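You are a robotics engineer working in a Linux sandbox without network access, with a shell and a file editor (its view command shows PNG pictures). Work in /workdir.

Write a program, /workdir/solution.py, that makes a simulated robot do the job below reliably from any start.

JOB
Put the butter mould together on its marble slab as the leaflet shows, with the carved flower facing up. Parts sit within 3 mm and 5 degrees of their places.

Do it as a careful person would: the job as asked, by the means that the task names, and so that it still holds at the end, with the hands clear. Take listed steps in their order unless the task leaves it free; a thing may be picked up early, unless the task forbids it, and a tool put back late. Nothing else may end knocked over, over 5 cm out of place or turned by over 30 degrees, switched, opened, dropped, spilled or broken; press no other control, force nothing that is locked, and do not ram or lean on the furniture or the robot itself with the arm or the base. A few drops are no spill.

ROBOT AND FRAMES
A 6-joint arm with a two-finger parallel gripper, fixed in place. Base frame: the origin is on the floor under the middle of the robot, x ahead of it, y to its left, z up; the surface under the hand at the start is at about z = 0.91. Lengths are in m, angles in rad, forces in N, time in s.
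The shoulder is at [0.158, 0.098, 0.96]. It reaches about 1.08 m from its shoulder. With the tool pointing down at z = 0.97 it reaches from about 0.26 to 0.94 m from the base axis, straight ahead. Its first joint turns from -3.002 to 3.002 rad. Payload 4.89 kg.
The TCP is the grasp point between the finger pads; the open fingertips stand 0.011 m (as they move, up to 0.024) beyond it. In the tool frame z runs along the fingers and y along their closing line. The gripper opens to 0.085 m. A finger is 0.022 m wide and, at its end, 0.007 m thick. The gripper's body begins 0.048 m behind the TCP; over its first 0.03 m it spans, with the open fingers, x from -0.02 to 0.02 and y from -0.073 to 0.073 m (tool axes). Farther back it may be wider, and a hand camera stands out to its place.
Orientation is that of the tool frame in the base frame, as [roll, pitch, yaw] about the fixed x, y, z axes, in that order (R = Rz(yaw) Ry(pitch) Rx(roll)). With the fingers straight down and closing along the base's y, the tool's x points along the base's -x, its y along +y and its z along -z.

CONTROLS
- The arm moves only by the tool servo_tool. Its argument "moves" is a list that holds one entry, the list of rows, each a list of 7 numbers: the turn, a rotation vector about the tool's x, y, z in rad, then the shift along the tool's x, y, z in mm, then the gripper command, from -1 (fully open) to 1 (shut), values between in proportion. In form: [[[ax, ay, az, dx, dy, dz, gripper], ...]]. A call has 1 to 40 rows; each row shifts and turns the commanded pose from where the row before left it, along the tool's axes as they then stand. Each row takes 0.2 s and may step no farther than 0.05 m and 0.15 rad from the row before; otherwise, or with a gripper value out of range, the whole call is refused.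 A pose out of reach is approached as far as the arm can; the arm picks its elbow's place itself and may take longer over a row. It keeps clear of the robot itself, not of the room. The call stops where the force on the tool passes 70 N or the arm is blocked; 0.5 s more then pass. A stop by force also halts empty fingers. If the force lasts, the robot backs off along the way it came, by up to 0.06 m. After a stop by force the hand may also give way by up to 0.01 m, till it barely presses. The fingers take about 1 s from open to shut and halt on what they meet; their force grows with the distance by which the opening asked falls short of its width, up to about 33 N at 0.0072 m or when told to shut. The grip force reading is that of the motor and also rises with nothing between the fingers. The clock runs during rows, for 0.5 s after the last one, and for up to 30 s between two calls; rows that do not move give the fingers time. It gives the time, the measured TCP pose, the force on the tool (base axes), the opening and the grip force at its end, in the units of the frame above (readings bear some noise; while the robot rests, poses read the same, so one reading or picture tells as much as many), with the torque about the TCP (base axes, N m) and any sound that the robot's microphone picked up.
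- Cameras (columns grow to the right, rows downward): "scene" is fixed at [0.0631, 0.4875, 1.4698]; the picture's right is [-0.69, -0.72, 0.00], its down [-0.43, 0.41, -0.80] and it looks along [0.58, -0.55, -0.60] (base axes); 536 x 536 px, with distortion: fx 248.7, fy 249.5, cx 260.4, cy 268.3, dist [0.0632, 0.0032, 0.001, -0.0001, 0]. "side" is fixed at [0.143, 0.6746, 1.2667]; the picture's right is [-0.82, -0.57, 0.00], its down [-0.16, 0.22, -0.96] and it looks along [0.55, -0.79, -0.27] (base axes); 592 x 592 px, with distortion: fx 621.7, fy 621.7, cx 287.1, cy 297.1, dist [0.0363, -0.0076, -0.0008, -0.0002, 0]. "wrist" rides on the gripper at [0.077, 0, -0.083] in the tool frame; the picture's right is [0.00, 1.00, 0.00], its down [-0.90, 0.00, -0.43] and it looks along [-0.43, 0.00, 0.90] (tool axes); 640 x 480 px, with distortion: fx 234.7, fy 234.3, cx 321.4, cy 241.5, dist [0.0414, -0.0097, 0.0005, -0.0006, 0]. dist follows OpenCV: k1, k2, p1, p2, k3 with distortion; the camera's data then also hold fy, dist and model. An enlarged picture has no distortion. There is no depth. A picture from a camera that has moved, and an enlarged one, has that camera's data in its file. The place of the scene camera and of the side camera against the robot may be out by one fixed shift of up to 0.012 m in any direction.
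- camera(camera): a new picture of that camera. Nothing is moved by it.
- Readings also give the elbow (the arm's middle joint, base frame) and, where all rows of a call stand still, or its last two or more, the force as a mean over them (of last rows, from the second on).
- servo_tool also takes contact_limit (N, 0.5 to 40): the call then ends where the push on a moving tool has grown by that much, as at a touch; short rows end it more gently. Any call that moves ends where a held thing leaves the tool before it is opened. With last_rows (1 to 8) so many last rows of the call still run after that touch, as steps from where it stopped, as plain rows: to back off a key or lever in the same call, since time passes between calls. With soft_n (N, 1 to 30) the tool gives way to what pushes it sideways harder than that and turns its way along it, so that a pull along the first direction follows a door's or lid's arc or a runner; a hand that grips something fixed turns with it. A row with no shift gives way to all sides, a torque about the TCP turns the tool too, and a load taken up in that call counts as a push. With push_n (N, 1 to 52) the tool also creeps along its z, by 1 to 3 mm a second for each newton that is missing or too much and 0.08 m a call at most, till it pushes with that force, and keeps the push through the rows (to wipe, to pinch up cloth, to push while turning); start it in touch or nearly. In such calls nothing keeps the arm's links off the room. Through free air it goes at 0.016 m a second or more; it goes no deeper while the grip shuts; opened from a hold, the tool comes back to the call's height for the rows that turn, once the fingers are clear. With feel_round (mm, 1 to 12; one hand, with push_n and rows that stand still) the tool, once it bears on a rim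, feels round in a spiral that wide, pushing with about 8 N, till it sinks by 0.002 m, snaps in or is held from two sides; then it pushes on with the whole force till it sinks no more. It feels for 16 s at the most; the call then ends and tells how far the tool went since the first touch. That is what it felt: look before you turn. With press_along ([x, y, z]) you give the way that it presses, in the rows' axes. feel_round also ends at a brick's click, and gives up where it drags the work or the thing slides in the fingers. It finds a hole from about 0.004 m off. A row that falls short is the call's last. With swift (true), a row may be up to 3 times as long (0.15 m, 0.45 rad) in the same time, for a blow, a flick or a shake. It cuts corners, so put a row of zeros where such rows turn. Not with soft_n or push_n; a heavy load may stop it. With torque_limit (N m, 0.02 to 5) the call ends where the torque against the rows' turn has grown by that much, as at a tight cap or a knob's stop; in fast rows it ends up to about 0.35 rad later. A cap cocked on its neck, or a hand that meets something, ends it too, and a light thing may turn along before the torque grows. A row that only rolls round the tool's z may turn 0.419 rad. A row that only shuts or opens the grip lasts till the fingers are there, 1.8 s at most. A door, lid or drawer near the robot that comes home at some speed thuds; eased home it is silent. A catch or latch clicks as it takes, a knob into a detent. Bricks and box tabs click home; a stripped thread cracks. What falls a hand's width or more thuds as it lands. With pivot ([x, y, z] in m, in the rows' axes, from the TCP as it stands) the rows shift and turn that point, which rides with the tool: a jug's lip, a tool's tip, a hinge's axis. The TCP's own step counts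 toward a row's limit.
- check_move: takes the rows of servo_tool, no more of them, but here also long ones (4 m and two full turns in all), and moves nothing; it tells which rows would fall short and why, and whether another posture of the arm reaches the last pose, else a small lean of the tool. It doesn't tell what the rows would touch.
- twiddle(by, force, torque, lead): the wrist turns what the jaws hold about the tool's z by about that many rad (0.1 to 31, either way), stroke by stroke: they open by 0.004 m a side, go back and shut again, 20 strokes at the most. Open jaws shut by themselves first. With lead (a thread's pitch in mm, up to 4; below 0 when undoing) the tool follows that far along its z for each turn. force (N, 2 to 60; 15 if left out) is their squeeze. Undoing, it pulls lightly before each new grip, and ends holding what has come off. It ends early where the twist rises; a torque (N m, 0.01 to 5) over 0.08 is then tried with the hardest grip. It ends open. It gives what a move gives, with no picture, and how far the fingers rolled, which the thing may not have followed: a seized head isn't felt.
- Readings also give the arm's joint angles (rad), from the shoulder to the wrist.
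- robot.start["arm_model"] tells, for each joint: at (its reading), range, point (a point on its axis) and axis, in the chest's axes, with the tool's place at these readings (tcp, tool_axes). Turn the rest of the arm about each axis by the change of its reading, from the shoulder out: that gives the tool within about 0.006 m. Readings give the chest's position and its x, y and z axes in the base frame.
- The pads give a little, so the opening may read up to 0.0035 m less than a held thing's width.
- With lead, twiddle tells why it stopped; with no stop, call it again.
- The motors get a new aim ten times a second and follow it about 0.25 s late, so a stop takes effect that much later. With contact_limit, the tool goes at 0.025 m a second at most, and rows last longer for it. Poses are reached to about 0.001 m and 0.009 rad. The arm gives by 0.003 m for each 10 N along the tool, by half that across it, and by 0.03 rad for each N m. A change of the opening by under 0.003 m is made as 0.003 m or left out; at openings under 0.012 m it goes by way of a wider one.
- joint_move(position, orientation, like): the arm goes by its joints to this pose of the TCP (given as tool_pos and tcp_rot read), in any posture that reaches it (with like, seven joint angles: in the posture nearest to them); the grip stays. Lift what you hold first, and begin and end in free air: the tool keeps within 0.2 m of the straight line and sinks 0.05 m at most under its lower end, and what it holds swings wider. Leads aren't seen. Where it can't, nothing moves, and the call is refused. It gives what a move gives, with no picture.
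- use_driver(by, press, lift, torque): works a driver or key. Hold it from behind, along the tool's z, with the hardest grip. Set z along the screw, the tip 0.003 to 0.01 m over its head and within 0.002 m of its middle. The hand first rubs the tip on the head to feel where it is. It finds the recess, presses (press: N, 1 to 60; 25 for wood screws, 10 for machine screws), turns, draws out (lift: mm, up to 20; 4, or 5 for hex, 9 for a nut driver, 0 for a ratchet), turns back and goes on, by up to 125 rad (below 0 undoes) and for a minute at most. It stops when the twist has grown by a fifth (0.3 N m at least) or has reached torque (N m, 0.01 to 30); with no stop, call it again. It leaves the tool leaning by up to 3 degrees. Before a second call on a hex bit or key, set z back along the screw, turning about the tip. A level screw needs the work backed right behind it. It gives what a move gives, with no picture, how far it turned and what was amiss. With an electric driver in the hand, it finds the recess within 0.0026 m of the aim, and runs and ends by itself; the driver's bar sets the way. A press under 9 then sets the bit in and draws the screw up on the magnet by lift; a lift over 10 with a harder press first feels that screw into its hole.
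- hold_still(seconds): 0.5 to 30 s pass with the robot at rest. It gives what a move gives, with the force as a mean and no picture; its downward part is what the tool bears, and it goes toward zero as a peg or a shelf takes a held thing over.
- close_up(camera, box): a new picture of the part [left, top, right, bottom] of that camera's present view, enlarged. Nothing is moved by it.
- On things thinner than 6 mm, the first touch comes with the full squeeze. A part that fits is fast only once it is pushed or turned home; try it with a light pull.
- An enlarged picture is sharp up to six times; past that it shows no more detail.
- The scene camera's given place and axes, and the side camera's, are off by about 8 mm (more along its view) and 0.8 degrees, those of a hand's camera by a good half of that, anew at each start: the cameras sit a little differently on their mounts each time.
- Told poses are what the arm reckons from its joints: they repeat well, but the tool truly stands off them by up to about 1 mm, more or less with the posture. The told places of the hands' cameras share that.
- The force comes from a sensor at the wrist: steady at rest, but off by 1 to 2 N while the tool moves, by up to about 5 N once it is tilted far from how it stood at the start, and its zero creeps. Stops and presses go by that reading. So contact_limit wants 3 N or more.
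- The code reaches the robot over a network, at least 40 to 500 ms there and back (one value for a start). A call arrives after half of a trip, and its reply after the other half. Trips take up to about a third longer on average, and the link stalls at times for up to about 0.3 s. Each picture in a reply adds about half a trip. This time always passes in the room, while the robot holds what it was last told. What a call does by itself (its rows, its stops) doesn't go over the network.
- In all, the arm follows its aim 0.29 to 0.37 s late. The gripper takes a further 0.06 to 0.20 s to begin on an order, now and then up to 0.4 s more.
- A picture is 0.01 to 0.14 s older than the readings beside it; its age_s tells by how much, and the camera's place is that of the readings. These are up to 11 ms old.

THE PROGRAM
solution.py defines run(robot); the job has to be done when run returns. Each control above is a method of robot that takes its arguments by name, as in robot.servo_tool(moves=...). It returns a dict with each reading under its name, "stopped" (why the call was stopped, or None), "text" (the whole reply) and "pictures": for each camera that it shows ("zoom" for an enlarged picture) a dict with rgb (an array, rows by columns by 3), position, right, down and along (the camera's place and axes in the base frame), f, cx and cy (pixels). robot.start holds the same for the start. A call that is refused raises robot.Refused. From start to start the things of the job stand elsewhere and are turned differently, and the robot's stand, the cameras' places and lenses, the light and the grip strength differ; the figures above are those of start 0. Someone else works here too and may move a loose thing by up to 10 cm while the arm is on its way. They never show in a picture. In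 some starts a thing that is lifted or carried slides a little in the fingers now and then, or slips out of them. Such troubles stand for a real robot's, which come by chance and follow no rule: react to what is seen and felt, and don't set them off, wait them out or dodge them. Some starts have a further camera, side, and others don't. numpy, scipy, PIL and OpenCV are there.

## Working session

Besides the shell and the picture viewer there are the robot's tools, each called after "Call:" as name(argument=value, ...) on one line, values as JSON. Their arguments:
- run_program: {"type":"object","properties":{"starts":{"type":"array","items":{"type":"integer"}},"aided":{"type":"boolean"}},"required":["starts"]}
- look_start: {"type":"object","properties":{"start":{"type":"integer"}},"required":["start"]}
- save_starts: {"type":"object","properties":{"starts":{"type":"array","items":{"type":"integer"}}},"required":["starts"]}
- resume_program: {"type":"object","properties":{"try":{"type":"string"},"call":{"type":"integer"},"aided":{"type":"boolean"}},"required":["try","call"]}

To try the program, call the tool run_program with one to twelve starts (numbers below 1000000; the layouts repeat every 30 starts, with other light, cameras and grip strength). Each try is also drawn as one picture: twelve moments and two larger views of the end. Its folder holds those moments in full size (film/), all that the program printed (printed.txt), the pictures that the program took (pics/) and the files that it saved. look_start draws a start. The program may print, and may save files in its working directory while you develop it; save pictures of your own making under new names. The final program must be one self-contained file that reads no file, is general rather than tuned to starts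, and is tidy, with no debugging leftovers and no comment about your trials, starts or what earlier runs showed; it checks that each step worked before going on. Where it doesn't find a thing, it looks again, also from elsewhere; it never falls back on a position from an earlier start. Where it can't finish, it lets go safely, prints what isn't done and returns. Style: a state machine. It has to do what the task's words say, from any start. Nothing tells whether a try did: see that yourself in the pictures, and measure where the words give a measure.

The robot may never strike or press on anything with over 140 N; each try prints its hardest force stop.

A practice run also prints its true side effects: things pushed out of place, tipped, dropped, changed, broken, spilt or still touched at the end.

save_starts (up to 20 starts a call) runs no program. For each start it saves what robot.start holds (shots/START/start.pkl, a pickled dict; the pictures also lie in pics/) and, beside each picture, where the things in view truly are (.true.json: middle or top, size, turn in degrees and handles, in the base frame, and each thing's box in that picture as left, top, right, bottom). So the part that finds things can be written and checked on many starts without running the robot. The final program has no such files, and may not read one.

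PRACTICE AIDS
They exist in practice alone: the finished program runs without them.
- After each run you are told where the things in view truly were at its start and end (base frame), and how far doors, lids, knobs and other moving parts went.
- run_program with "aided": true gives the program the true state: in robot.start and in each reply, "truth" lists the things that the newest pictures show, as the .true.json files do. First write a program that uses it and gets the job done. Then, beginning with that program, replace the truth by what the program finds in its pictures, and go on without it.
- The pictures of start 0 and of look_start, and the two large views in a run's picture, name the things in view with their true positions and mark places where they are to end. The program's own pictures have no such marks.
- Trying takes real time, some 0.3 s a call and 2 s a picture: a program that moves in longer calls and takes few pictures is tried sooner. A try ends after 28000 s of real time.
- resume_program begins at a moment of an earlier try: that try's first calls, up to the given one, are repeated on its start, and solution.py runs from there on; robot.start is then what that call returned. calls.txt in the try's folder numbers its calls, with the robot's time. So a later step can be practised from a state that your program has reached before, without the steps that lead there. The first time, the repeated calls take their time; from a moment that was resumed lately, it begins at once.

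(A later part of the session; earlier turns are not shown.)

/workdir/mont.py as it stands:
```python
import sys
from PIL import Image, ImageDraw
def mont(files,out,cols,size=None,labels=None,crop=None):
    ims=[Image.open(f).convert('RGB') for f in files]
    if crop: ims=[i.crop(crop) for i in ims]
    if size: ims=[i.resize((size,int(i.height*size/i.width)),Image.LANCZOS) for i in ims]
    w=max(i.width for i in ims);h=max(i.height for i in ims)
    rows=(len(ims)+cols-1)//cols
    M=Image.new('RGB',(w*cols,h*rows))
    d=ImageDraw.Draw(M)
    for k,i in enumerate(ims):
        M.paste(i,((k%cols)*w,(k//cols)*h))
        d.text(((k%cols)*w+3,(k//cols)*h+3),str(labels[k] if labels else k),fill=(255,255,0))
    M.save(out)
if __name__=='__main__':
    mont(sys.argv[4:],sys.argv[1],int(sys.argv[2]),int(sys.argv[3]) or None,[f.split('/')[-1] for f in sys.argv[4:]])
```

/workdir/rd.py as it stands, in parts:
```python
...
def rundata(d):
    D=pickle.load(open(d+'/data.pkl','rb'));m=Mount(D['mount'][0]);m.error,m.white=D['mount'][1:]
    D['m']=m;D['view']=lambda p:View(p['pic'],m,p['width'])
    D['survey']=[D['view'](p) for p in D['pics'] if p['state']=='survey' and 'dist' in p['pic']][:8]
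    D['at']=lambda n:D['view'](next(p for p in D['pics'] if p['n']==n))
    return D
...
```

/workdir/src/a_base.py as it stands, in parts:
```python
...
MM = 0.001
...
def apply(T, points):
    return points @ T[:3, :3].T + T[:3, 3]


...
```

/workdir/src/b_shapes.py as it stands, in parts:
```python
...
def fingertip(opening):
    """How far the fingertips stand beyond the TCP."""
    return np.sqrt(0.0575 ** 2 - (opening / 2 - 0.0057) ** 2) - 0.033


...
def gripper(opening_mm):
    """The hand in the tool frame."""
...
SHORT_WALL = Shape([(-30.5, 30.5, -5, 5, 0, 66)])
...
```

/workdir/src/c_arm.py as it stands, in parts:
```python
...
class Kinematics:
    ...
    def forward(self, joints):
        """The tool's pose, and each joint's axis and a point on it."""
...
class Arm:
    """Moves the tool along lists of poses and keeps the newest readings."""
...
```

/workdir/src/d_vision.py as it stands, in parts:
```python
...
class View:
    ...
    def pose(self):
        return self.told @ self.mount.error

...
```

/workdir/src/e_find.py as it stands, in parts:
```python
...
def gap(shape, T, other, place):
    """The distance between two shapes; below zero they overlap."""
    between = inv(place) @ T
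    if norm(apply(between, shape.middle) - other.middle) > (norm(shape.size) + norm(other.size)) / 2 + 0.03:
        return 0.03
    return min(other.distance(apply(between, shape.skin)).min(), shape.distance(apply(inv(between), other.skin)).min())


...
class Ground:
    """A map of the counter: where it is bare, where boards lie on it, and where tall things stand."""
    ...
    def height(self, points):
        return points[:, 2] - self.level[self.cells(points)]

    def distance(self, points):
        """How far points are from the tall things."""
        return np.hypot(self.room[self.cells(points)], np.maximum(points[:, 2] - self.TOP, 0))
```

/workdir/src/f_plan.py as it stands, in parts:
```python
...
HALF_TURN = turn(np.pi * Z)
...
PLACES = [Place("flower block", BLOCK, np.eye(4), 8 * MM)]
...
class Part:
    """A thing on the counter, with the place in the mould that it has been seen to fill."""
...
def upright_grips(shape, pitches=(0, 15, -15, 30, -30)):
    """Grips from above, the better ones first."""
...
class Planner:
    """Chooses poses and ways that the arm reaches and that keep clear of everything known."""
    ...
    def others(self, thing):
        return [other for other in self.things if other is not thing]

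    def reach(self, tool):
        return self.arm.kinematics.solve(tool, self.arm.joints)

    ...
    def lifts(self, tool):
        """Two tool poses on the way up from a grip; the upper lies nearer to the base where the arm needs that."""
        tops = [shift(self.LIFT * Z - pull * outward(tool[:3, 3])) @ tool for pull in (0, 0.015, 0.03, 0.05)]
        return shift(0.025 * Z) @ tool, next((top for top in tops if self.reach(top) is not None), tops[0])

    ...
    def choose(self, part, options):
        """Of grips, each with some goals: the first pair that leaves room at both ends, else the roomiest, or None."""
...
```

View /workdir/v/a.png

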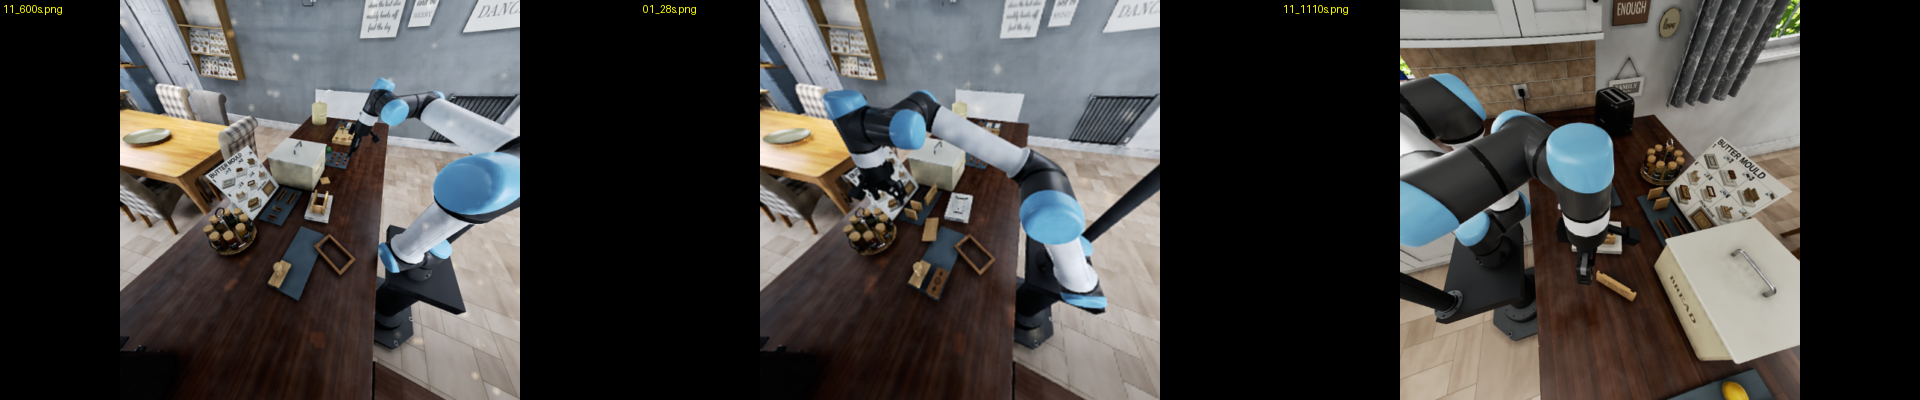

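```bash
cd /workdir && sed -n '/^choose #4[0-9]/,/^insert #63/p' runs/014_start14/log.txt | cut -c1-160; sed -n '/^release #103/,+12p' runs/014_start14/log.txt | cut -c1-160;  python3 mont.py v/a.png 3 640 runs/014_start14/fit_0{5,6}*LONG*.jpg runs/014_start1/fit_158_SHORT_WALL.jpg runs/014_start1/fit_114_SHORT_WALL.jpg
```

```text
choose #49 t152 
inspect #49 t152 LONG_WALL
    identify 0.96 [-0.15  0.05 -0.93  0.   -0.   -0.13]
   pose [824.74   0.27 952.32] [0. 0. 1.] tilt 0.0
plan #53 t160 LONG_WALL
   grip [  20.    0.   80.    0.   -0. -180.] 28 -> long wall
take #53 t160 LONG_WALL
    #54 t166 21  [  0.58   0.23 -79.88   0.21   0.     0.08] F [-0.7  0.2  0.4] M [-0.04 -0.13  0.  ] w27.6 
    fit #55 LONG_WALL 0.95 [-0.26  0.17  0.15  0.06  0.02 -0.01]
    #56 t172 21 {'contact_limit': 5} [-0.19 -0.81  0.36  0.14  0.02  0.08] F [ 0.2 -0.1  1.1] M [0.   0.   0.02] w27.6 
    #57 t174 5  [-0.29 -0.82  0.26  0.14  0.02  0.08] F [ 0.  -0.2  1.1] M [0.05 0.02 0.01] w12.0 
    #58 t176 5   F [ 0.2  0.4 -1.6] M [-0.06  0.04  0.01] w12.0 
    #59 t178 5   F [-0.4  0.7 -1.2] M [-0.11 -0.07  0.  ] w12.0 
carry #59 t178 LONG_WALL
    fit #61 LONG_WALL 0.80 [ 0.31  0.01  0.   -0.   -0.05 -0.01]
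    fit #61 SLAB 0.97 [-0.08 -0.02 -0.11  0.05  0.08 -0.01]
    fit #63 LONG_WALL 0.82 [ 0.07  0.04 -0.    0.01 -0.04 -0.03]
    fit #63 SLAB 0.96 [ 0.44 -0.39  0.17  0.04  0.02  0.03]
insert #63 t186 LONG_WALL
choose #418 t1152 
inspect #418 t1152 LONG_WALL
    identify 0.97 [-0.46  0.   -0.94  0.    0.   -0.12]
   pose [ 928.55 -122.06  952.1 ] [0. 0. 1.] tilt 0.0
plan #422 t1171 LONG_WALL
  TROUBLE no grip leaves room for the hand
let_go #422 t1171 LONG_WALL
finish #423 t1176 LONG_WALL
release #103 t262 LONG_WALL
inspect #106 t268 LONG_WALL
    identify 0.93 [-0.53  0.16 -9.98  0.08 -0.28  0.25]
   pose [498.89  59.23 942.7 ] [0. 0. 1.] tilt 0.0
plan #110 t275 LONG_WALL
   grip [  20.    0.   80.    0.   -0. -180.] 28 -> long wall
take #110 t275 LONG_WALL
    #111 t278 9  [ -0.64  -0.07 -79.6   -0.09   0.4   -0.3 ] F [-1.   0.4  0.5] M [-0.09 -0.16  0.02] w28.3 
    fit #112 LONG_WALL 0.96 [ 0.13  0.05  0.04  0.1  -0.    0.02]
    #113 t284 21 {'contact_limit': 5} [-1.12 -0.08  0.84 -0.19  0.4  -0.29] F [-0.6 -1.   0.8] M [ 0.14 -0.12  0.01] w28.3 
    #114 t286 5  [-1.12 -0.08  0.74 -0.19  0.4   0.23] F [-0.6 -0.8  0.8] M [ 0.12 -0.15  0.02] w12.0 
    #115 t288 5   F [-0.7  0.6 -1. ] M [-0.07 -0.14 -0.03] w12.0 
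    #116 t290 5   F [-0.6  0.1 -1.5] M [-0.01 -0.13  0.  ] w12.0 
```

View /workdir/v/a.png

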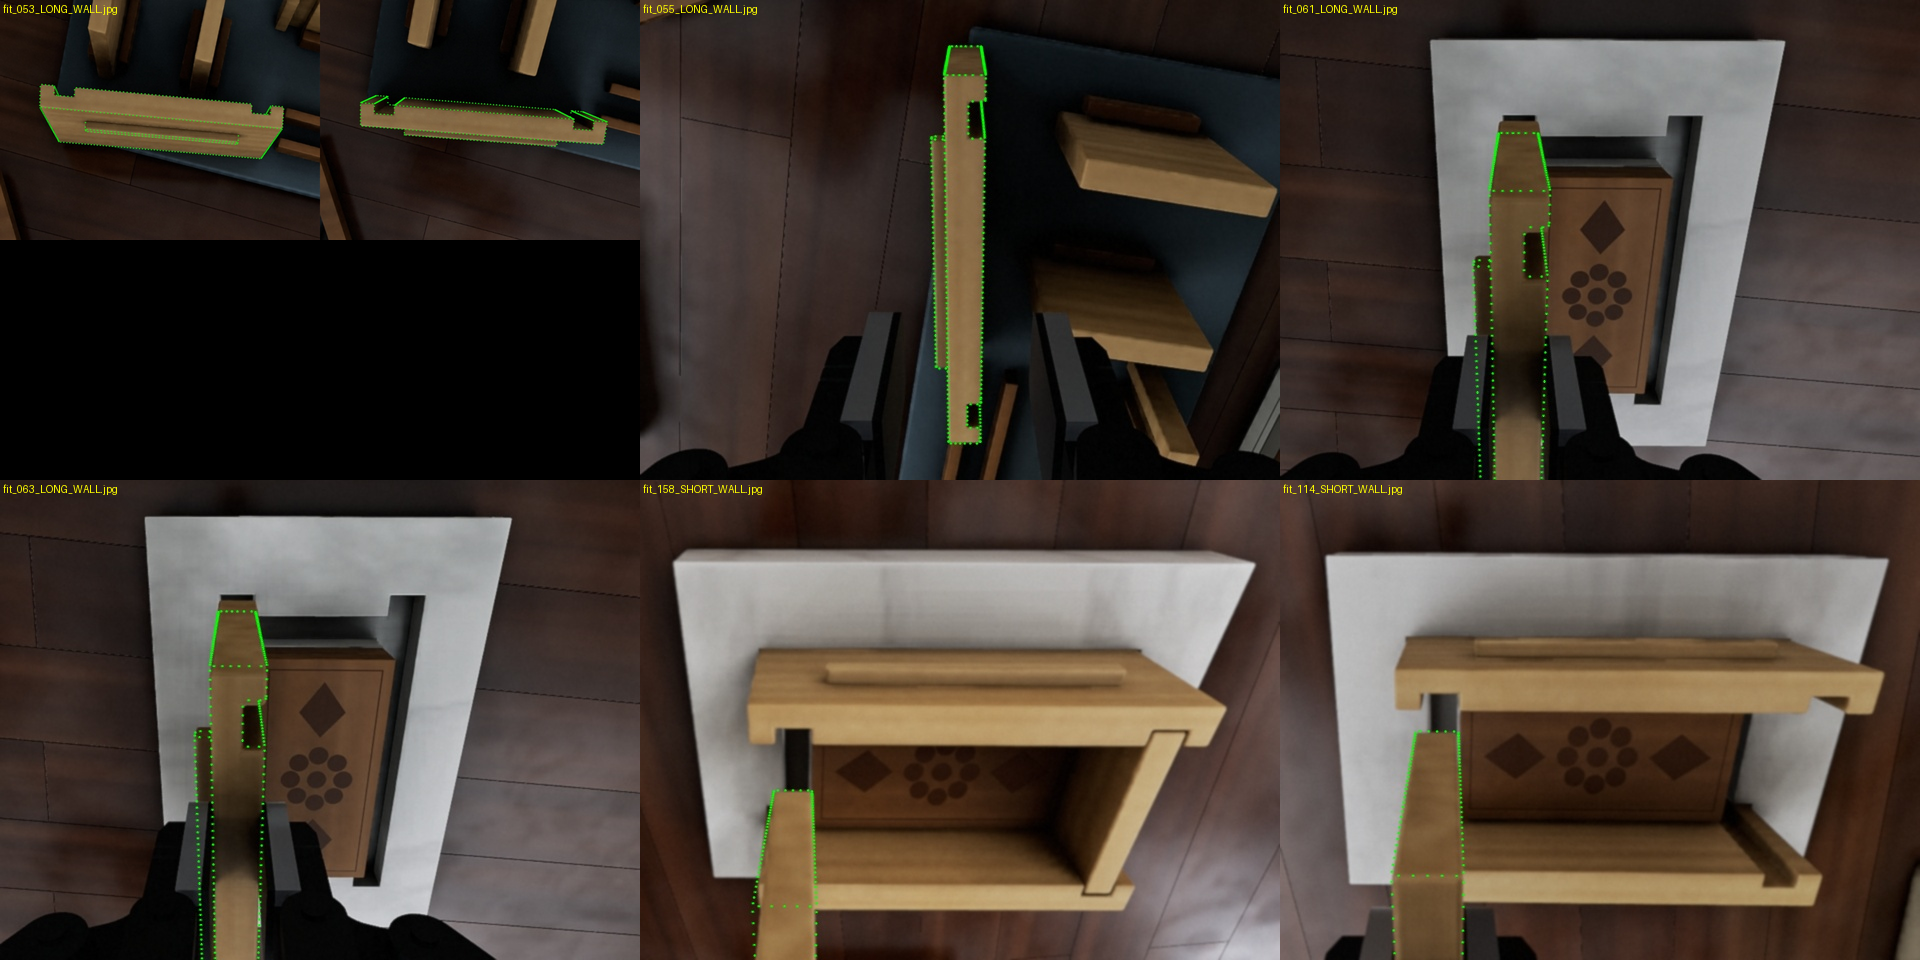

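```bash
cd /workdir && grep -A4 '^carry.*long' runs/013_start14/log.txt | cut -c1-120; cat >> rd.py <<'E'
class FakeRobot:
    def __init__(s,start): s.start=start
def planner_at(D,k):
    P=D['plans'][k];arm=Arm(FakeRobot(D['start']));arm.joints=P['joints'];arm.aim=P['aim'];pl=Planner(arm)
    g=Ground.__new__(Ground);g.__dict__.update(P['ground']);pl.ground=g
    for n,T,i in P['things']:
        t=Part(globals()[n],T);t.place=None if i is None else PLACES[i];pl.things.append(t)
    return pl,pl.things[P['part']]
def why(pl,tool,opening,part):
    j=pl.reach(tool)
    if j is None: return 'reach'
    _,axes,points=pl.arm.kinematics.forward(j);corners=[*points[2:5],points[5]-.1*axes[5],points[5]]
    links=np.concatenate([np.linspace(a,b,6) for a,b in zip(corners,corners[1:])])
    G=gripper(round(opening/MM));p=apply(tool,G.skin)
    return 'q6 %.2f links tall %.0f hand tall %.0f floor %.0f things %s'%(j[5],pl.ground.distance(links).min()/MM-50,pl.ground.distance(p).min()/MM,pl.ground.height(p).min()/MM,[round(gap(G,tool,*t)/MM) for t in pl.others(part)])
E
cat > t16.py <<'E'
from rd import *
D=rundata('runs/014_start14');pl,part=planner_at(D,-1);print(part.middle)
for g in list(upright_grips(part.shape,(0,15,-15,30,-30,45,-45,60,-60))):
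    if g.opening<.025 and abs(apply(g.tool,fingertip(g.width)*Z)[0])>.03:
        t=part.pose@g.tool;w=why(pl,t,g.opening,part)
        if w!='reach': print(apply(t,fingertip(g.width)*Z)*1000,t[:3,2],t[1,0].round(1),w,'|',why(pl,pl.lifts(t)[1],g.opening,part)[:40])
D=rundata('runs/014_start1')
for k,P in enumerate(D['plans']):
    pl,part=planner_at(D,k)
    if part.shape is SHORT_WALL:
        goals=[pl.things[0].pose@p.pose@T for p in PLACES if p.shape is SHORT_WALL and not any(t.place is p for t in pl.things) for T in(np.eye(4),HALF_TURN)]
        g,goal=pl.choose(part,((g,goals) for g in upright_grips(part.shape)));print(P['n'],why(pl,goal@g.tool,.017,part))
E
python3 t16.py
```

```text
carry #60 t185 long wall
    fit #62 LONG_WALL 0.87 [-1.05  0.38 -1.34  0.28  0.08 -0.02]
    fit #62 SLAB 0.97 [ 0.24  0.38 -0.06  0.05  0.11 -0.08]
    fit #64 LONG_WALL 0.88 [ 4.28 -0.05 -3.07 -0.04 -4.14 -0.1 ]
    fit #64 SLAB 0.97 [ 0.03 -0.06  0.2   0.04  0.06 -0.01]
[ 0.93 -0.12  0.95]
[925.13 -90.15 977.45] [ 0.01 -0.26 -0.97] 1.0 q6 1.35 links tall -2 hand tall 0 floor 55 things [30, 30, 30, 30, 30, 71, 52] | q6 1.35 links tall 60 hand tall 11 floor
[ 926.98 -154.12  977.45] [ 0.01 -0.26 -0.97] 1.0 q6 1.28 links tall -4 hand tall 0 floor 55 things [30, 30, 30, 30, 30, 102, 71] | q6 1.27 links tall 74 hand tall 28 floor
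[924.43 -66.16 977.45] [ 0.01 -0.26 -0.97] 1.0 q6 1.38 links tall -2 hand tall 0 floor 55 things [30, 30, 30, 30, 30, 70, 34] | q6 1.38 links tall 60 hand tall 12 floor
[ 926.98 -154.12  977.45] [ 0.01 -0.26 -0.97] -1.0 q6 -1.86 links tall -4 hand tall 0 floor 55 things [30, 30, 30, 30, 30, 142, 98] | q6 -1.87 links tall 74 hand tall 28 floo
[925.13 -90.15 977.45] [ 0.01 -0.26 -0.97] -1.0 q6 -1.79 links tall -2 hand tall 0 floor 55 things [30, 30, 30, 30, 30, 96, 52] | q6 -1.79 links tall 60 hand tall 11 floo
[924.43 -66.16 977.45] [ 0.01 -0.26 -0.97] -1.0 q6 -1.76 links tall -2 hand tall 0 floor 55 things [30, 30, 30, 30, 30, 84, 34] | q6 -1.76 links tall 60 hand tall 12 floo
[925.13 -90.15 980.1 ] [ 0.01 -0.5  -0.87] 0.9 q6 1.42 links tall 0 hand tall 0 floor 55 things [30, 30, 30, 30, 30, 38, 41] | q6 1.41 links tall 41 hand tall 0 floor 
[ 926.98 -154.12  980.1 ] [ 0.01 -0.5  -0.87] 0.9 q6 1.33 links tall -2 hand tall 0 floor 55 things [30, 30, 30, 30, 30, 70, 38] | q6 1.33 links tall 39 hand tall 0 floor 
[924.43 -66.16 980.1 ] [ 0.01 -0.5  -0.87] 0.9 q6 1.45 links tall 0 hand tall 0 floor 55 things [30, 30, 30, 154, 30, 42, 25] | q6 1.45 links tall 53 hand tall 12 floor
[ 927.67 -178.11  980.1 ] [ 0.01 -0.5  -0.87] 0.9 q6 1.30 links tall -4 hand tall 0 floor 55 things [30, 30, 30, 30, 30, 91, 44] | q6 1.30 links tall 39 hand tall 0 floor 
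[ 926.98 -154.12  980.1 ] [ 0.01 -0.5  -0.87] -0.9 q6 -1.81 links tall -2 hand tall 0 floor 55 things [30, 30, 30, 30, 30, 113, 69] | q6 -1.81 links tall 39 hand tall 0 floor
[925.13 -90.15 980.1 ] [ 0.01 -0.5  -0.87] -0.9 q6 -1.73 links tall 0 hand tall 0 floor 55 things [30, 30, 30, 30, 30, 67, 41] | q6 -1.73 links tall 41 hand tall 0 floor
[ 927.67 -178.11  980.1 ] [ 0.01 -0.5  -0.87] -0.9 q6 -1.84 links tall -4 hand tall 0 floor 55 things [30, 30, 30, 30, 30, 134, 84] | q6 -1.84 links tall 39 hand tall 0 floor
[924.43 -66.16 980.1 ] [ 0.01 -0.5  -0.87] -0.9 q6 -1.69 links tall 0 hand tall 0 floor 55 things [30, 30, 30, 30, 30, 59, 25] | q6 -1.69 links tall 53 hand tall 12 floo
[925.13 -90.15 982.38] [ 0.02 -0.71 -0.71] 0.7 q6 1.47 links tall -3 hand tall 0 floor 55 things [30, 30, 30, 142, 30, 3, 30] | q6 1.47 links tall 27 hand tall 0 floor 
[ 926.98 -154.12  982.38] [ 0.02 -0.71 -0.71] 0.7 q6 1.37 links tall -2 hand tall 0 floor 55 things [30, 30, 30, 30, 30, 39, 3] | q6 1.37 links tall 26 hand tall 0 floor 
[924.43 -66.16 982.38] [ 0.02 -0.71 -0.71] 0.7 q6 1.51 links tall -19 hand tall 0 floor 55 things [30, 30, 30, 136, 30, 20, 15] | q6 1.51 links tall 27 hand tall 0 floor 
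[ 927.67 -178.11  982.38] [ 0.02 -0.71 -0.71] 0.7 q6 1.33 links tall -2 hand tall 0 floor 55 things [30, 30, 30, 30, 30, 56, 13] | q6 1.33 links tall 24 hand tall 0 floor 
[ 926.98 -154.12  982.38] [ 0.02 -0.71 -0.71] -0.7 q6 -1.77 links tall -2 hand tall 0 floor 55 things [30, 30, 30, 30, 30, 82, 40] | q6 -1.77 links tall 13 hand tall 0 floor
[925.13 -90.15 982.38] [ 0.02 -0.71 -0.71] -0.7 q6 -1.67 links tall -3 hand tall 0 floor 55 things [30, 30, 30, 30, 30, 38, 30] | q6 -1.67 links tall 27 hand tall 0 floor
[ 927.67 -178.11  982.38] [ 0.02 -0.71 -0.71] -0.7 q6 -1.81 links tall -2 hand tall 0 floor 55 things [30, 30, 30, 30, 30, 100, 56] | q6 -1.81 links tall 13 hand tall 0 floor
[924.43 -66.16 982.38] [ 0.02 -0.71 -0.71] -0.7 q6 -1.63 links tall -19 hand tall 0 floor 55 things [30, 30, 30, 151, 30, 33, 15] | q6 -1.63 links tall 27 hand tall 0 floor
[925.13 -90.15 984.13] [ 0.03 -0.87 -0.5 ] 0.5 q6 1.53 links tall -44 hand tall 0 floor 33 things [30, 30, 30, 129, 30, -10, 15] | q6 1.53 links tall 3 hand tall 0 floor 1
[ 926.98 -154.12  984.13] [ 0.03 -0.87 -0.5 ] 0.5 q6 1.38 links tall -4 hand tall 0 floor 33 things [30, 30, 30, 150, 30, 17, -11] | q6 1.38 links tall 14 hand tall 0 floor 
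[924.43 -66.16 984.13] [ 0.03 -0.87 -0.5 ] 0.5 q6 1.58 links tall -50 hand tall 0 floor 33 things [30, 30, 30, 125, 30, 3, 4] | q6 1.59 links tall -7 hand tall 0 floor 
[ 927.67 -178.11  984.13] [ 0.03 -0.87 -0.5 ] 0.5 q6 1.33 links tall -2 hand tall 0 floor 33 things [30, 30, 30, 164, 30, 41, -10] | q6 1.33 links tall 14 hand tall 0 floor 
[ 926.98 -154.12  984.13] [ 0.03 -0.87 -0.5 ] -0.5 q6 -1.76 links tall -4 hand tall 0 floor 55 things [30, 30, 30, 30, 30, 49, 12] | q6 -1.76 links tall 1 hand tall 0 floor 
[925.13 -90.15 984.13] [ 0.03 -0.87 -0.5 ] -0.5 q6 -1.61 links tall -44 hand tall 0 floor 55 things [30, 30, 30, 141, 30, 10, 15] | q6 -1.61 links tall -3 hand tall 0 floor
[ 927.67 -178.11  984.13] [ 0.03 -0.87 -0.5 ] -0.5 q6 -1.81 links tall -2 hand tall 0 floor 55 things [30, 30, 30, 30, 30, 71, 24] | q6 -1.81 links tall -1 hand tall 0 floor
[924.43 -66.16 984.13] [ 0.03 -0.87 -0.5 ] -0.5 q6 -1.56 links tall -50 hand tall 0 floor 55 things [30, 30, 30, 131, 30, 4, 4] | q6 -1.56 links tall -14 hand tall 0 floo
106 q6 1.09 links tall 179 hand tall 159 floor 60 things [25, 148, 14, 30, 15, 15, 30]
126 q6 -2.06 links tall 179 hand tall 159 floor 60 things [25, 30, 14, 30, 15, 15, 30]
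150 q6 -2.08 links tall 60 hand tall 47 floor 60 things [26, 30, 14, 30, 16, 9, 65]
170 q6 1.17 links tall 75 hand tall 60 floor 60 things [25, 155, 14, 30, 15, 15, 66]
```

```bash
cd /workdir && ls && wc -l src/*.py && cat mk.sh && cat src/a_base.py src/b_shapes.py src/c_arm.py
```

```text
dev.py
mk.sh
mont.py
pics
rd.py
runs
shots
solution.py
src
src_old1
start0
summ.py
t1.py
t10.py
t11.py
t12.py
t12b.py
t13.py
t14.py
t15.py
t16.py
t2.py
t3.py
t4.py
t5.py
t6.py
t7.py
t8.py
t9.py
tools_list.py
v
   56 src/a_base.py
   77 src/b_shapes.py
  119 src/c_arm.py
  199 src/d_vision.py
  179 src/e_find.py
  206 src/f_plan.py
  407 src/g_job.py
   98 src/vis0.py
   73 src/x_debug.py
   28 src/x_inspect.py
   27 src/x_survey.py
   38 src/xlib.py
 1507 total
#!/bin/bash
cd /workdir; cat src/[a-g]_*.py $@ > solution.py; python3 -c "import ast;ast.parse(open('/workdir/solution.py').read())" && wc -l solution.py
import collections
import functools
import itertools

import cv2
import numpy as np
from scipy import ndimage
from scipy.optimize import least_squares
from scipy.spatial.transform import Rotation

MM = 0.001
DEG = np.pi / 180
X, Y, Z = np.eye(3)
inv = np.linalg.inv
norm = np.linalg.norm


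# ---------------------------------------------------------------- poses (4 x 4 matrices)

def pose(place=(0, 0, 0), axes=np.eye(3)):
    T = np.eye(4)
    T[:3, :3], T[:3, 3] = axes, place
    return T


def shift(vector):
    return pose(vector)


def turn(vector):
    return pose(axes=cv2.Rodrigues(np.asarray(vector, float))[0])


def from_six(six):
    return shift(six[:3]) @ turn(six[3:6])


def to_six(T):
    return np.r_[T[:3, 3], Rotation.from_matrix(T[:3, :3]).as_rotvec()]


def apply(T, points):
    return points @ T[:3, :3].T + T[:3, 3]


def apart(A, B):
    """Distance and angle between two poses."""
    six = to_six(inv(A) @ B)
    return norm(six[:3]), norm(six[3:])


def blend(A, B, share):
    return A @ from_six(share * to_six(inv(A) @ B))


DOWN = turn(np.pi * Y)


# ---------------------------------------------------------------- shapes

def mirrored(box, *axes):
    """A box (x from, x to, y from, y to, z from, z to, in mm) and its mirror images."""
    boxes = [np.array(box, float).reshape(3, 2)]
    for axis in axes:
        boxes += [b * (1 - 2 * np.eye(3)[axis])[:, None] for b in boxes]
    return [b.ravel() for b in boxes]


class Shape:
    """A union of boxes, with points along its outer edges. Round bits get boxes, but no sharp edges."""

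    def __init__(self, boxes, round_bits=(), spacing=2, rounding=0.8):
        self.rounding = rounding * MM
        corners = np.array([*boxes, *round_bits], float).reshape(-1, 3, 2) * MM
        self.low, self.high = corners.min(2), corners.max(2)
        self.size = self.high.max(0) - self.low.min(0)
        self.middle = (self.high.max(0) + self.low.min(0)) / 2
        rows = []
        for index, (low, high) in enumerate(zip(self.low, self.high)):
            for along, a, b in ((X, Y, Z), (Y, Z, X), (Z, X, Y)):
                count = max(2, round((high - low) @ along / (spacing * MM)))
                shares = (np.arange(count)[:, None] + 0.5) / count - 0.5
                for u, v in ((a, b), (a, -b), (-a, b), (-a, -b)):
                    points = (low + high) / 2 + (high - low) * (shares * along + (u + v) / 2)
                    outer = np.all([self.distance(points + 1e-5 * d) > 0 for d in (u - v, v - u, u + v)], 0)
                    rows += [np.r_[p, along, u, v, index < len(boxes)] for p in points[outer]]
        rows = np.array(rows)
        self.skin = rows[:, :3]
        self.points, self.tangents, self.faces_a, self.faces_b = np.split(rows[rows[:, 12] > 0, :12], 4, 1)

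    def distance(self, points):
        """Signed distance from the shape."""
        gap = np.maximum(self.low - points[:, None], points[:, None] - self.high)
        return (norm(np.maximum(gap, 0), axis=2) + np.minimum(gap.max(2), 0)).min(1)

    def hides(self, points, eye):
        ray = (eye - points + 1e-12)[:, None]
        a, b = (self.low - points[:, None]) / ray, (self.high - points[:, None]) / ray
        enter, leave = np.minimum(a, b).max(2), np.maximum(a, b).min(2)
        return ((enter < leave) & (leave > 0) & (enter < 1)).any(1)


def fingertip(opening):
    """How far the fingertips stand beyond the TCP."""
    return np.sqrt(0.0575 ** 2 - (opening / 2 - 0.0057) ** 2) - 0.033


@functools.lru_cache(None)
def gripper(opening_mm):
    """The hand in the tool frame."""
    half, tip = opening_mm / 2, fingertip(opening_mm * MM) / MM
    boxes = [(-19.5, 19.5, -22, 22, -62, -48), (-19.5, 19.5, -43, 43, -100, -62), (-38, 38, -38, 38, -290, -100),
             (-55, -30, -16, 16, -122, -82), (38, 98, -15, 15, -128, -83)]
    boxes += mirrored((-11, 11, half, half + 7, tip - 6, tip), 1)
    boxes += mirrored((-11, 11, half, half + 13.5, tip - 37, tip - 6), 1)
    boxes += mirrored((-14, 14, half + 1, half + 31, tip - 55, tip - 37), 1)
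    links = (((half + 8, tip - 52), (13, -70)), ((half + 26, tip - 55), (58 + half / 10, -64 - half / 2)))
    for start, end in links:
        for y, z in np.linspace(start, end, 4):
            boxes += mirrored((-19.5, 19.5, y - 7, y + 7, z - 7, z + 7), 1)
    return Shape(boxes, spacing=7)


GROOVE = 12
SLAB = Shape([(-95, 95, -65, 65, -28, -GROOVE), (-49.5, 49.5, -25.5, 25.5, -GROOVE, 0),
              *mirrored((-95, 95, 38.5, 65, -GROOVE, 0), 1), *mirrored((68.5, 95, -38.5, 38.5, -GROOVE, 0), 0),
              *mirrored((60.5, 68.5, -25.5, 25.5, -GROOVE, 0), 0)], mirrored((27, 33, -3, 3, 0, 8), 0), rounding=0)
BLOCK = Shape([(-49, 49, -25, 25, 0, 18)])
LONG_WALL = Shape([(-68, 68, -1, 6, 0, 66), (-49.5, 49.5, -6, -1, 0, 66), *mirrored((60.5, 68, -6, -1, 0, 66), 0),
                   (-45, 45, 6, 11, 46, 50)])
SHORT_WALL = Shape([(-30.5, 30.5, -5, 5, 0, 66)])
COLLAR = Shape([*mirrored((-81, 81, 39, 51, 0, 16), 1), *mirrored((69, 81, -39, 39, 0, 16), 0)])
PRESSER = Shape([(-48.5, 48.5, -24.5, 24.5, 0, 12)], [(-9, 9, -9, 9, 12, 60), (-17, 17, -17, 17, 60, 84)])


# ---------------------------------------------------------------- the arm

class Trouble(Exception):
    """A step did not work out; the state machine decides how to go on."""


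class Kinematics:
    """The arm's joints, from the model that the robot gives."""

    MARGINS = np.array([0.1, 0.1, 0.3, 0.15, 0.1, 0.1])

    def __init__(self, start):
        model = start["arm_model"]
        self.used = norm(model["axis"], axis=1) > 0.5
        self.axes, self.points, self.zero, self.limits = (
            np.array(model[key])[self.used] for key in ("axis", "point", "at", "range"))
        self.chest = pose(start["chest position"], np.transpose(start["chest axes"]))
        self.tool = pose(model["tcp"], Rotation.from_matrix(np.transpose(model["tool_axes"])).as_matrix())

    def forward(self, joints):
        """The tool's pose, and each joint's axis and a point on it."""
        T, axes, points = self.chest, [], []
        for axis, point, angle in zip(self.axes, self.points, joints - self.zero):
            axes.append(T[:3, :3] @ axis)
            points.append(apply(T, point))
            T = T @ shift(point) @ turn(axis * angle) @ shift(-point)
        return T @ self.tool, np.array(axes), np.array(points)

    def solve(self, goal, joints):
        """Joint angles for a tool pose, well inside their ranges, or None."""
        joints = joints.copy()
        for _ in range(40):
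            T, axes, points = self.forward(joints)
            error = np.r_[goal[:3, 3] - T[:3, 3], to_six(goal @ inv(T))[3:]]
            if norm(error) < 2e-4:
                joints[-1] = (joints[-1] + np.pi) % (2 * np.pi) - np.pi
                room = np.minimum(joints - self.limits[:, 0], self.limits[:, 1] - joints)
                return joints if (room > self.MARGINS).all() and np.sin(joints[4]) > 0.35 else None
            J = np.c_[np.cross(axes, T[:3, 3] - points), axes].T
            step = np.linalg.solve(J.T @ J + 1e-4 * np.eye(6), J.T @ error)
            joints += step / max(1, np.abs(step[:-1]).max() / 0.3)
        return None


class Arm:
    """Moves the tool along lists of poses and keeps the newest readings."""

    def __init__(self, robot):
        self.robot = robot
        self.kinematics = Kinematics(robot.start)
        self.note(robot.start)
        self.aim = self.pose
        self.opening = self.width

    def note(self, reply):
        self.reply = reply
        self.pose = pose(reply["tool_pos"], Rotation.from_euler("xyz", reply["tcp_rot"]).as_matrix())
        self.joints = np.array(reply["joint angles"])[self.kinematics.used]
        self.width = reply["width"]
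        self.force = np.array(reply.get("mean force", reply["wrist_force"]))

    def follow(self, poses, **options):
        """Runs one row for each pose; tells whether all of them ran."""
        grip = float(np.clip(1 - 2 * self.opening / 0.085, -1, 1))
        for first in range(0, len(poses), 40):
            rows = []
            for T in poses[first:first + 40]:
                six = to_six(inv(self.aim) @ T)
                rows.append([*six[3:].tolist(), *(six[:3] / MM).tolist(), grip])
                self.aim = T
            self.note(self.robot.servo_tool(moves=[rows], **options))
            if self.reply["stopped"] or "out of reach" in self.reply["text"]:
                self.aim = self.pose
                return False
        return True

    @staticmethod
    def line(start, goal, step):
        distance, angle = apart(start, goal)
        count = int(max(distance / step, angle / 0.12)) + 1
        return [blend(start, goal, (k + 1) / count) for k in range(count)]

    def slide(self, goal, step=0.02, **options):
        return self.follow(self.line(self.aim, goal, step) + [goal], **options)

    def sweep(self, start, start_joints, goal, goal_joints, step):
        """Poses along a straight line, turned the way that the joints' ranges allow."""
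        distance = norm(goal[:3, 3] - start[:3, 3])
        count = int(1.3 * max(distance / step, np.abs(goal_joints - start_joints).sum() / 0.2)) + 2
        shares = np.linspace(0, 1, count + 1)
        shares = 0.5 * shares + 0.25 * (1 - np.cos(np.pi * shares))
        turned = [self.kinematics.forward(start_joints + s * (goal_joints - start_joints))[0] for s in shares]
        first, last = inv(turned[0]) @ start, inv(turned[-1]) @ goal
        return [pose((1 - s) * start[:3, 3] + s * goal[:3, 3], (T @ blend(first, last, s))[:3, :3])
                for s, T in zip(shares[1:], turned[1:])]

    def path(self, corners, step):
        """Poses from the present aim through some corners, or None if one of these is out of reach."""
        poses, joints = [self.aim], self.joints
        for corner in corners:
            reached = self.kinematics.solve(corner, joints)
            if reached is None:
                return None
            if max(apart(poses[-1], corner)) > 1e-3:
                poses += self.sweep(poses[-1], joints, corner, reached, step)
            joints = reached
        return poses[1:] + [corners[-1]]

    def swing(self, corners, step=0.04):
        poses = [self.aim]
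        for T in self.path(corners, step):
            poses += self.line(poses[-1], T, 0.045)
        return self.follow(poses[1:])

    def set_fingers(self, opening, rows=3):
        self.opening = opening
        self.follow([self.aim] * rows)
```

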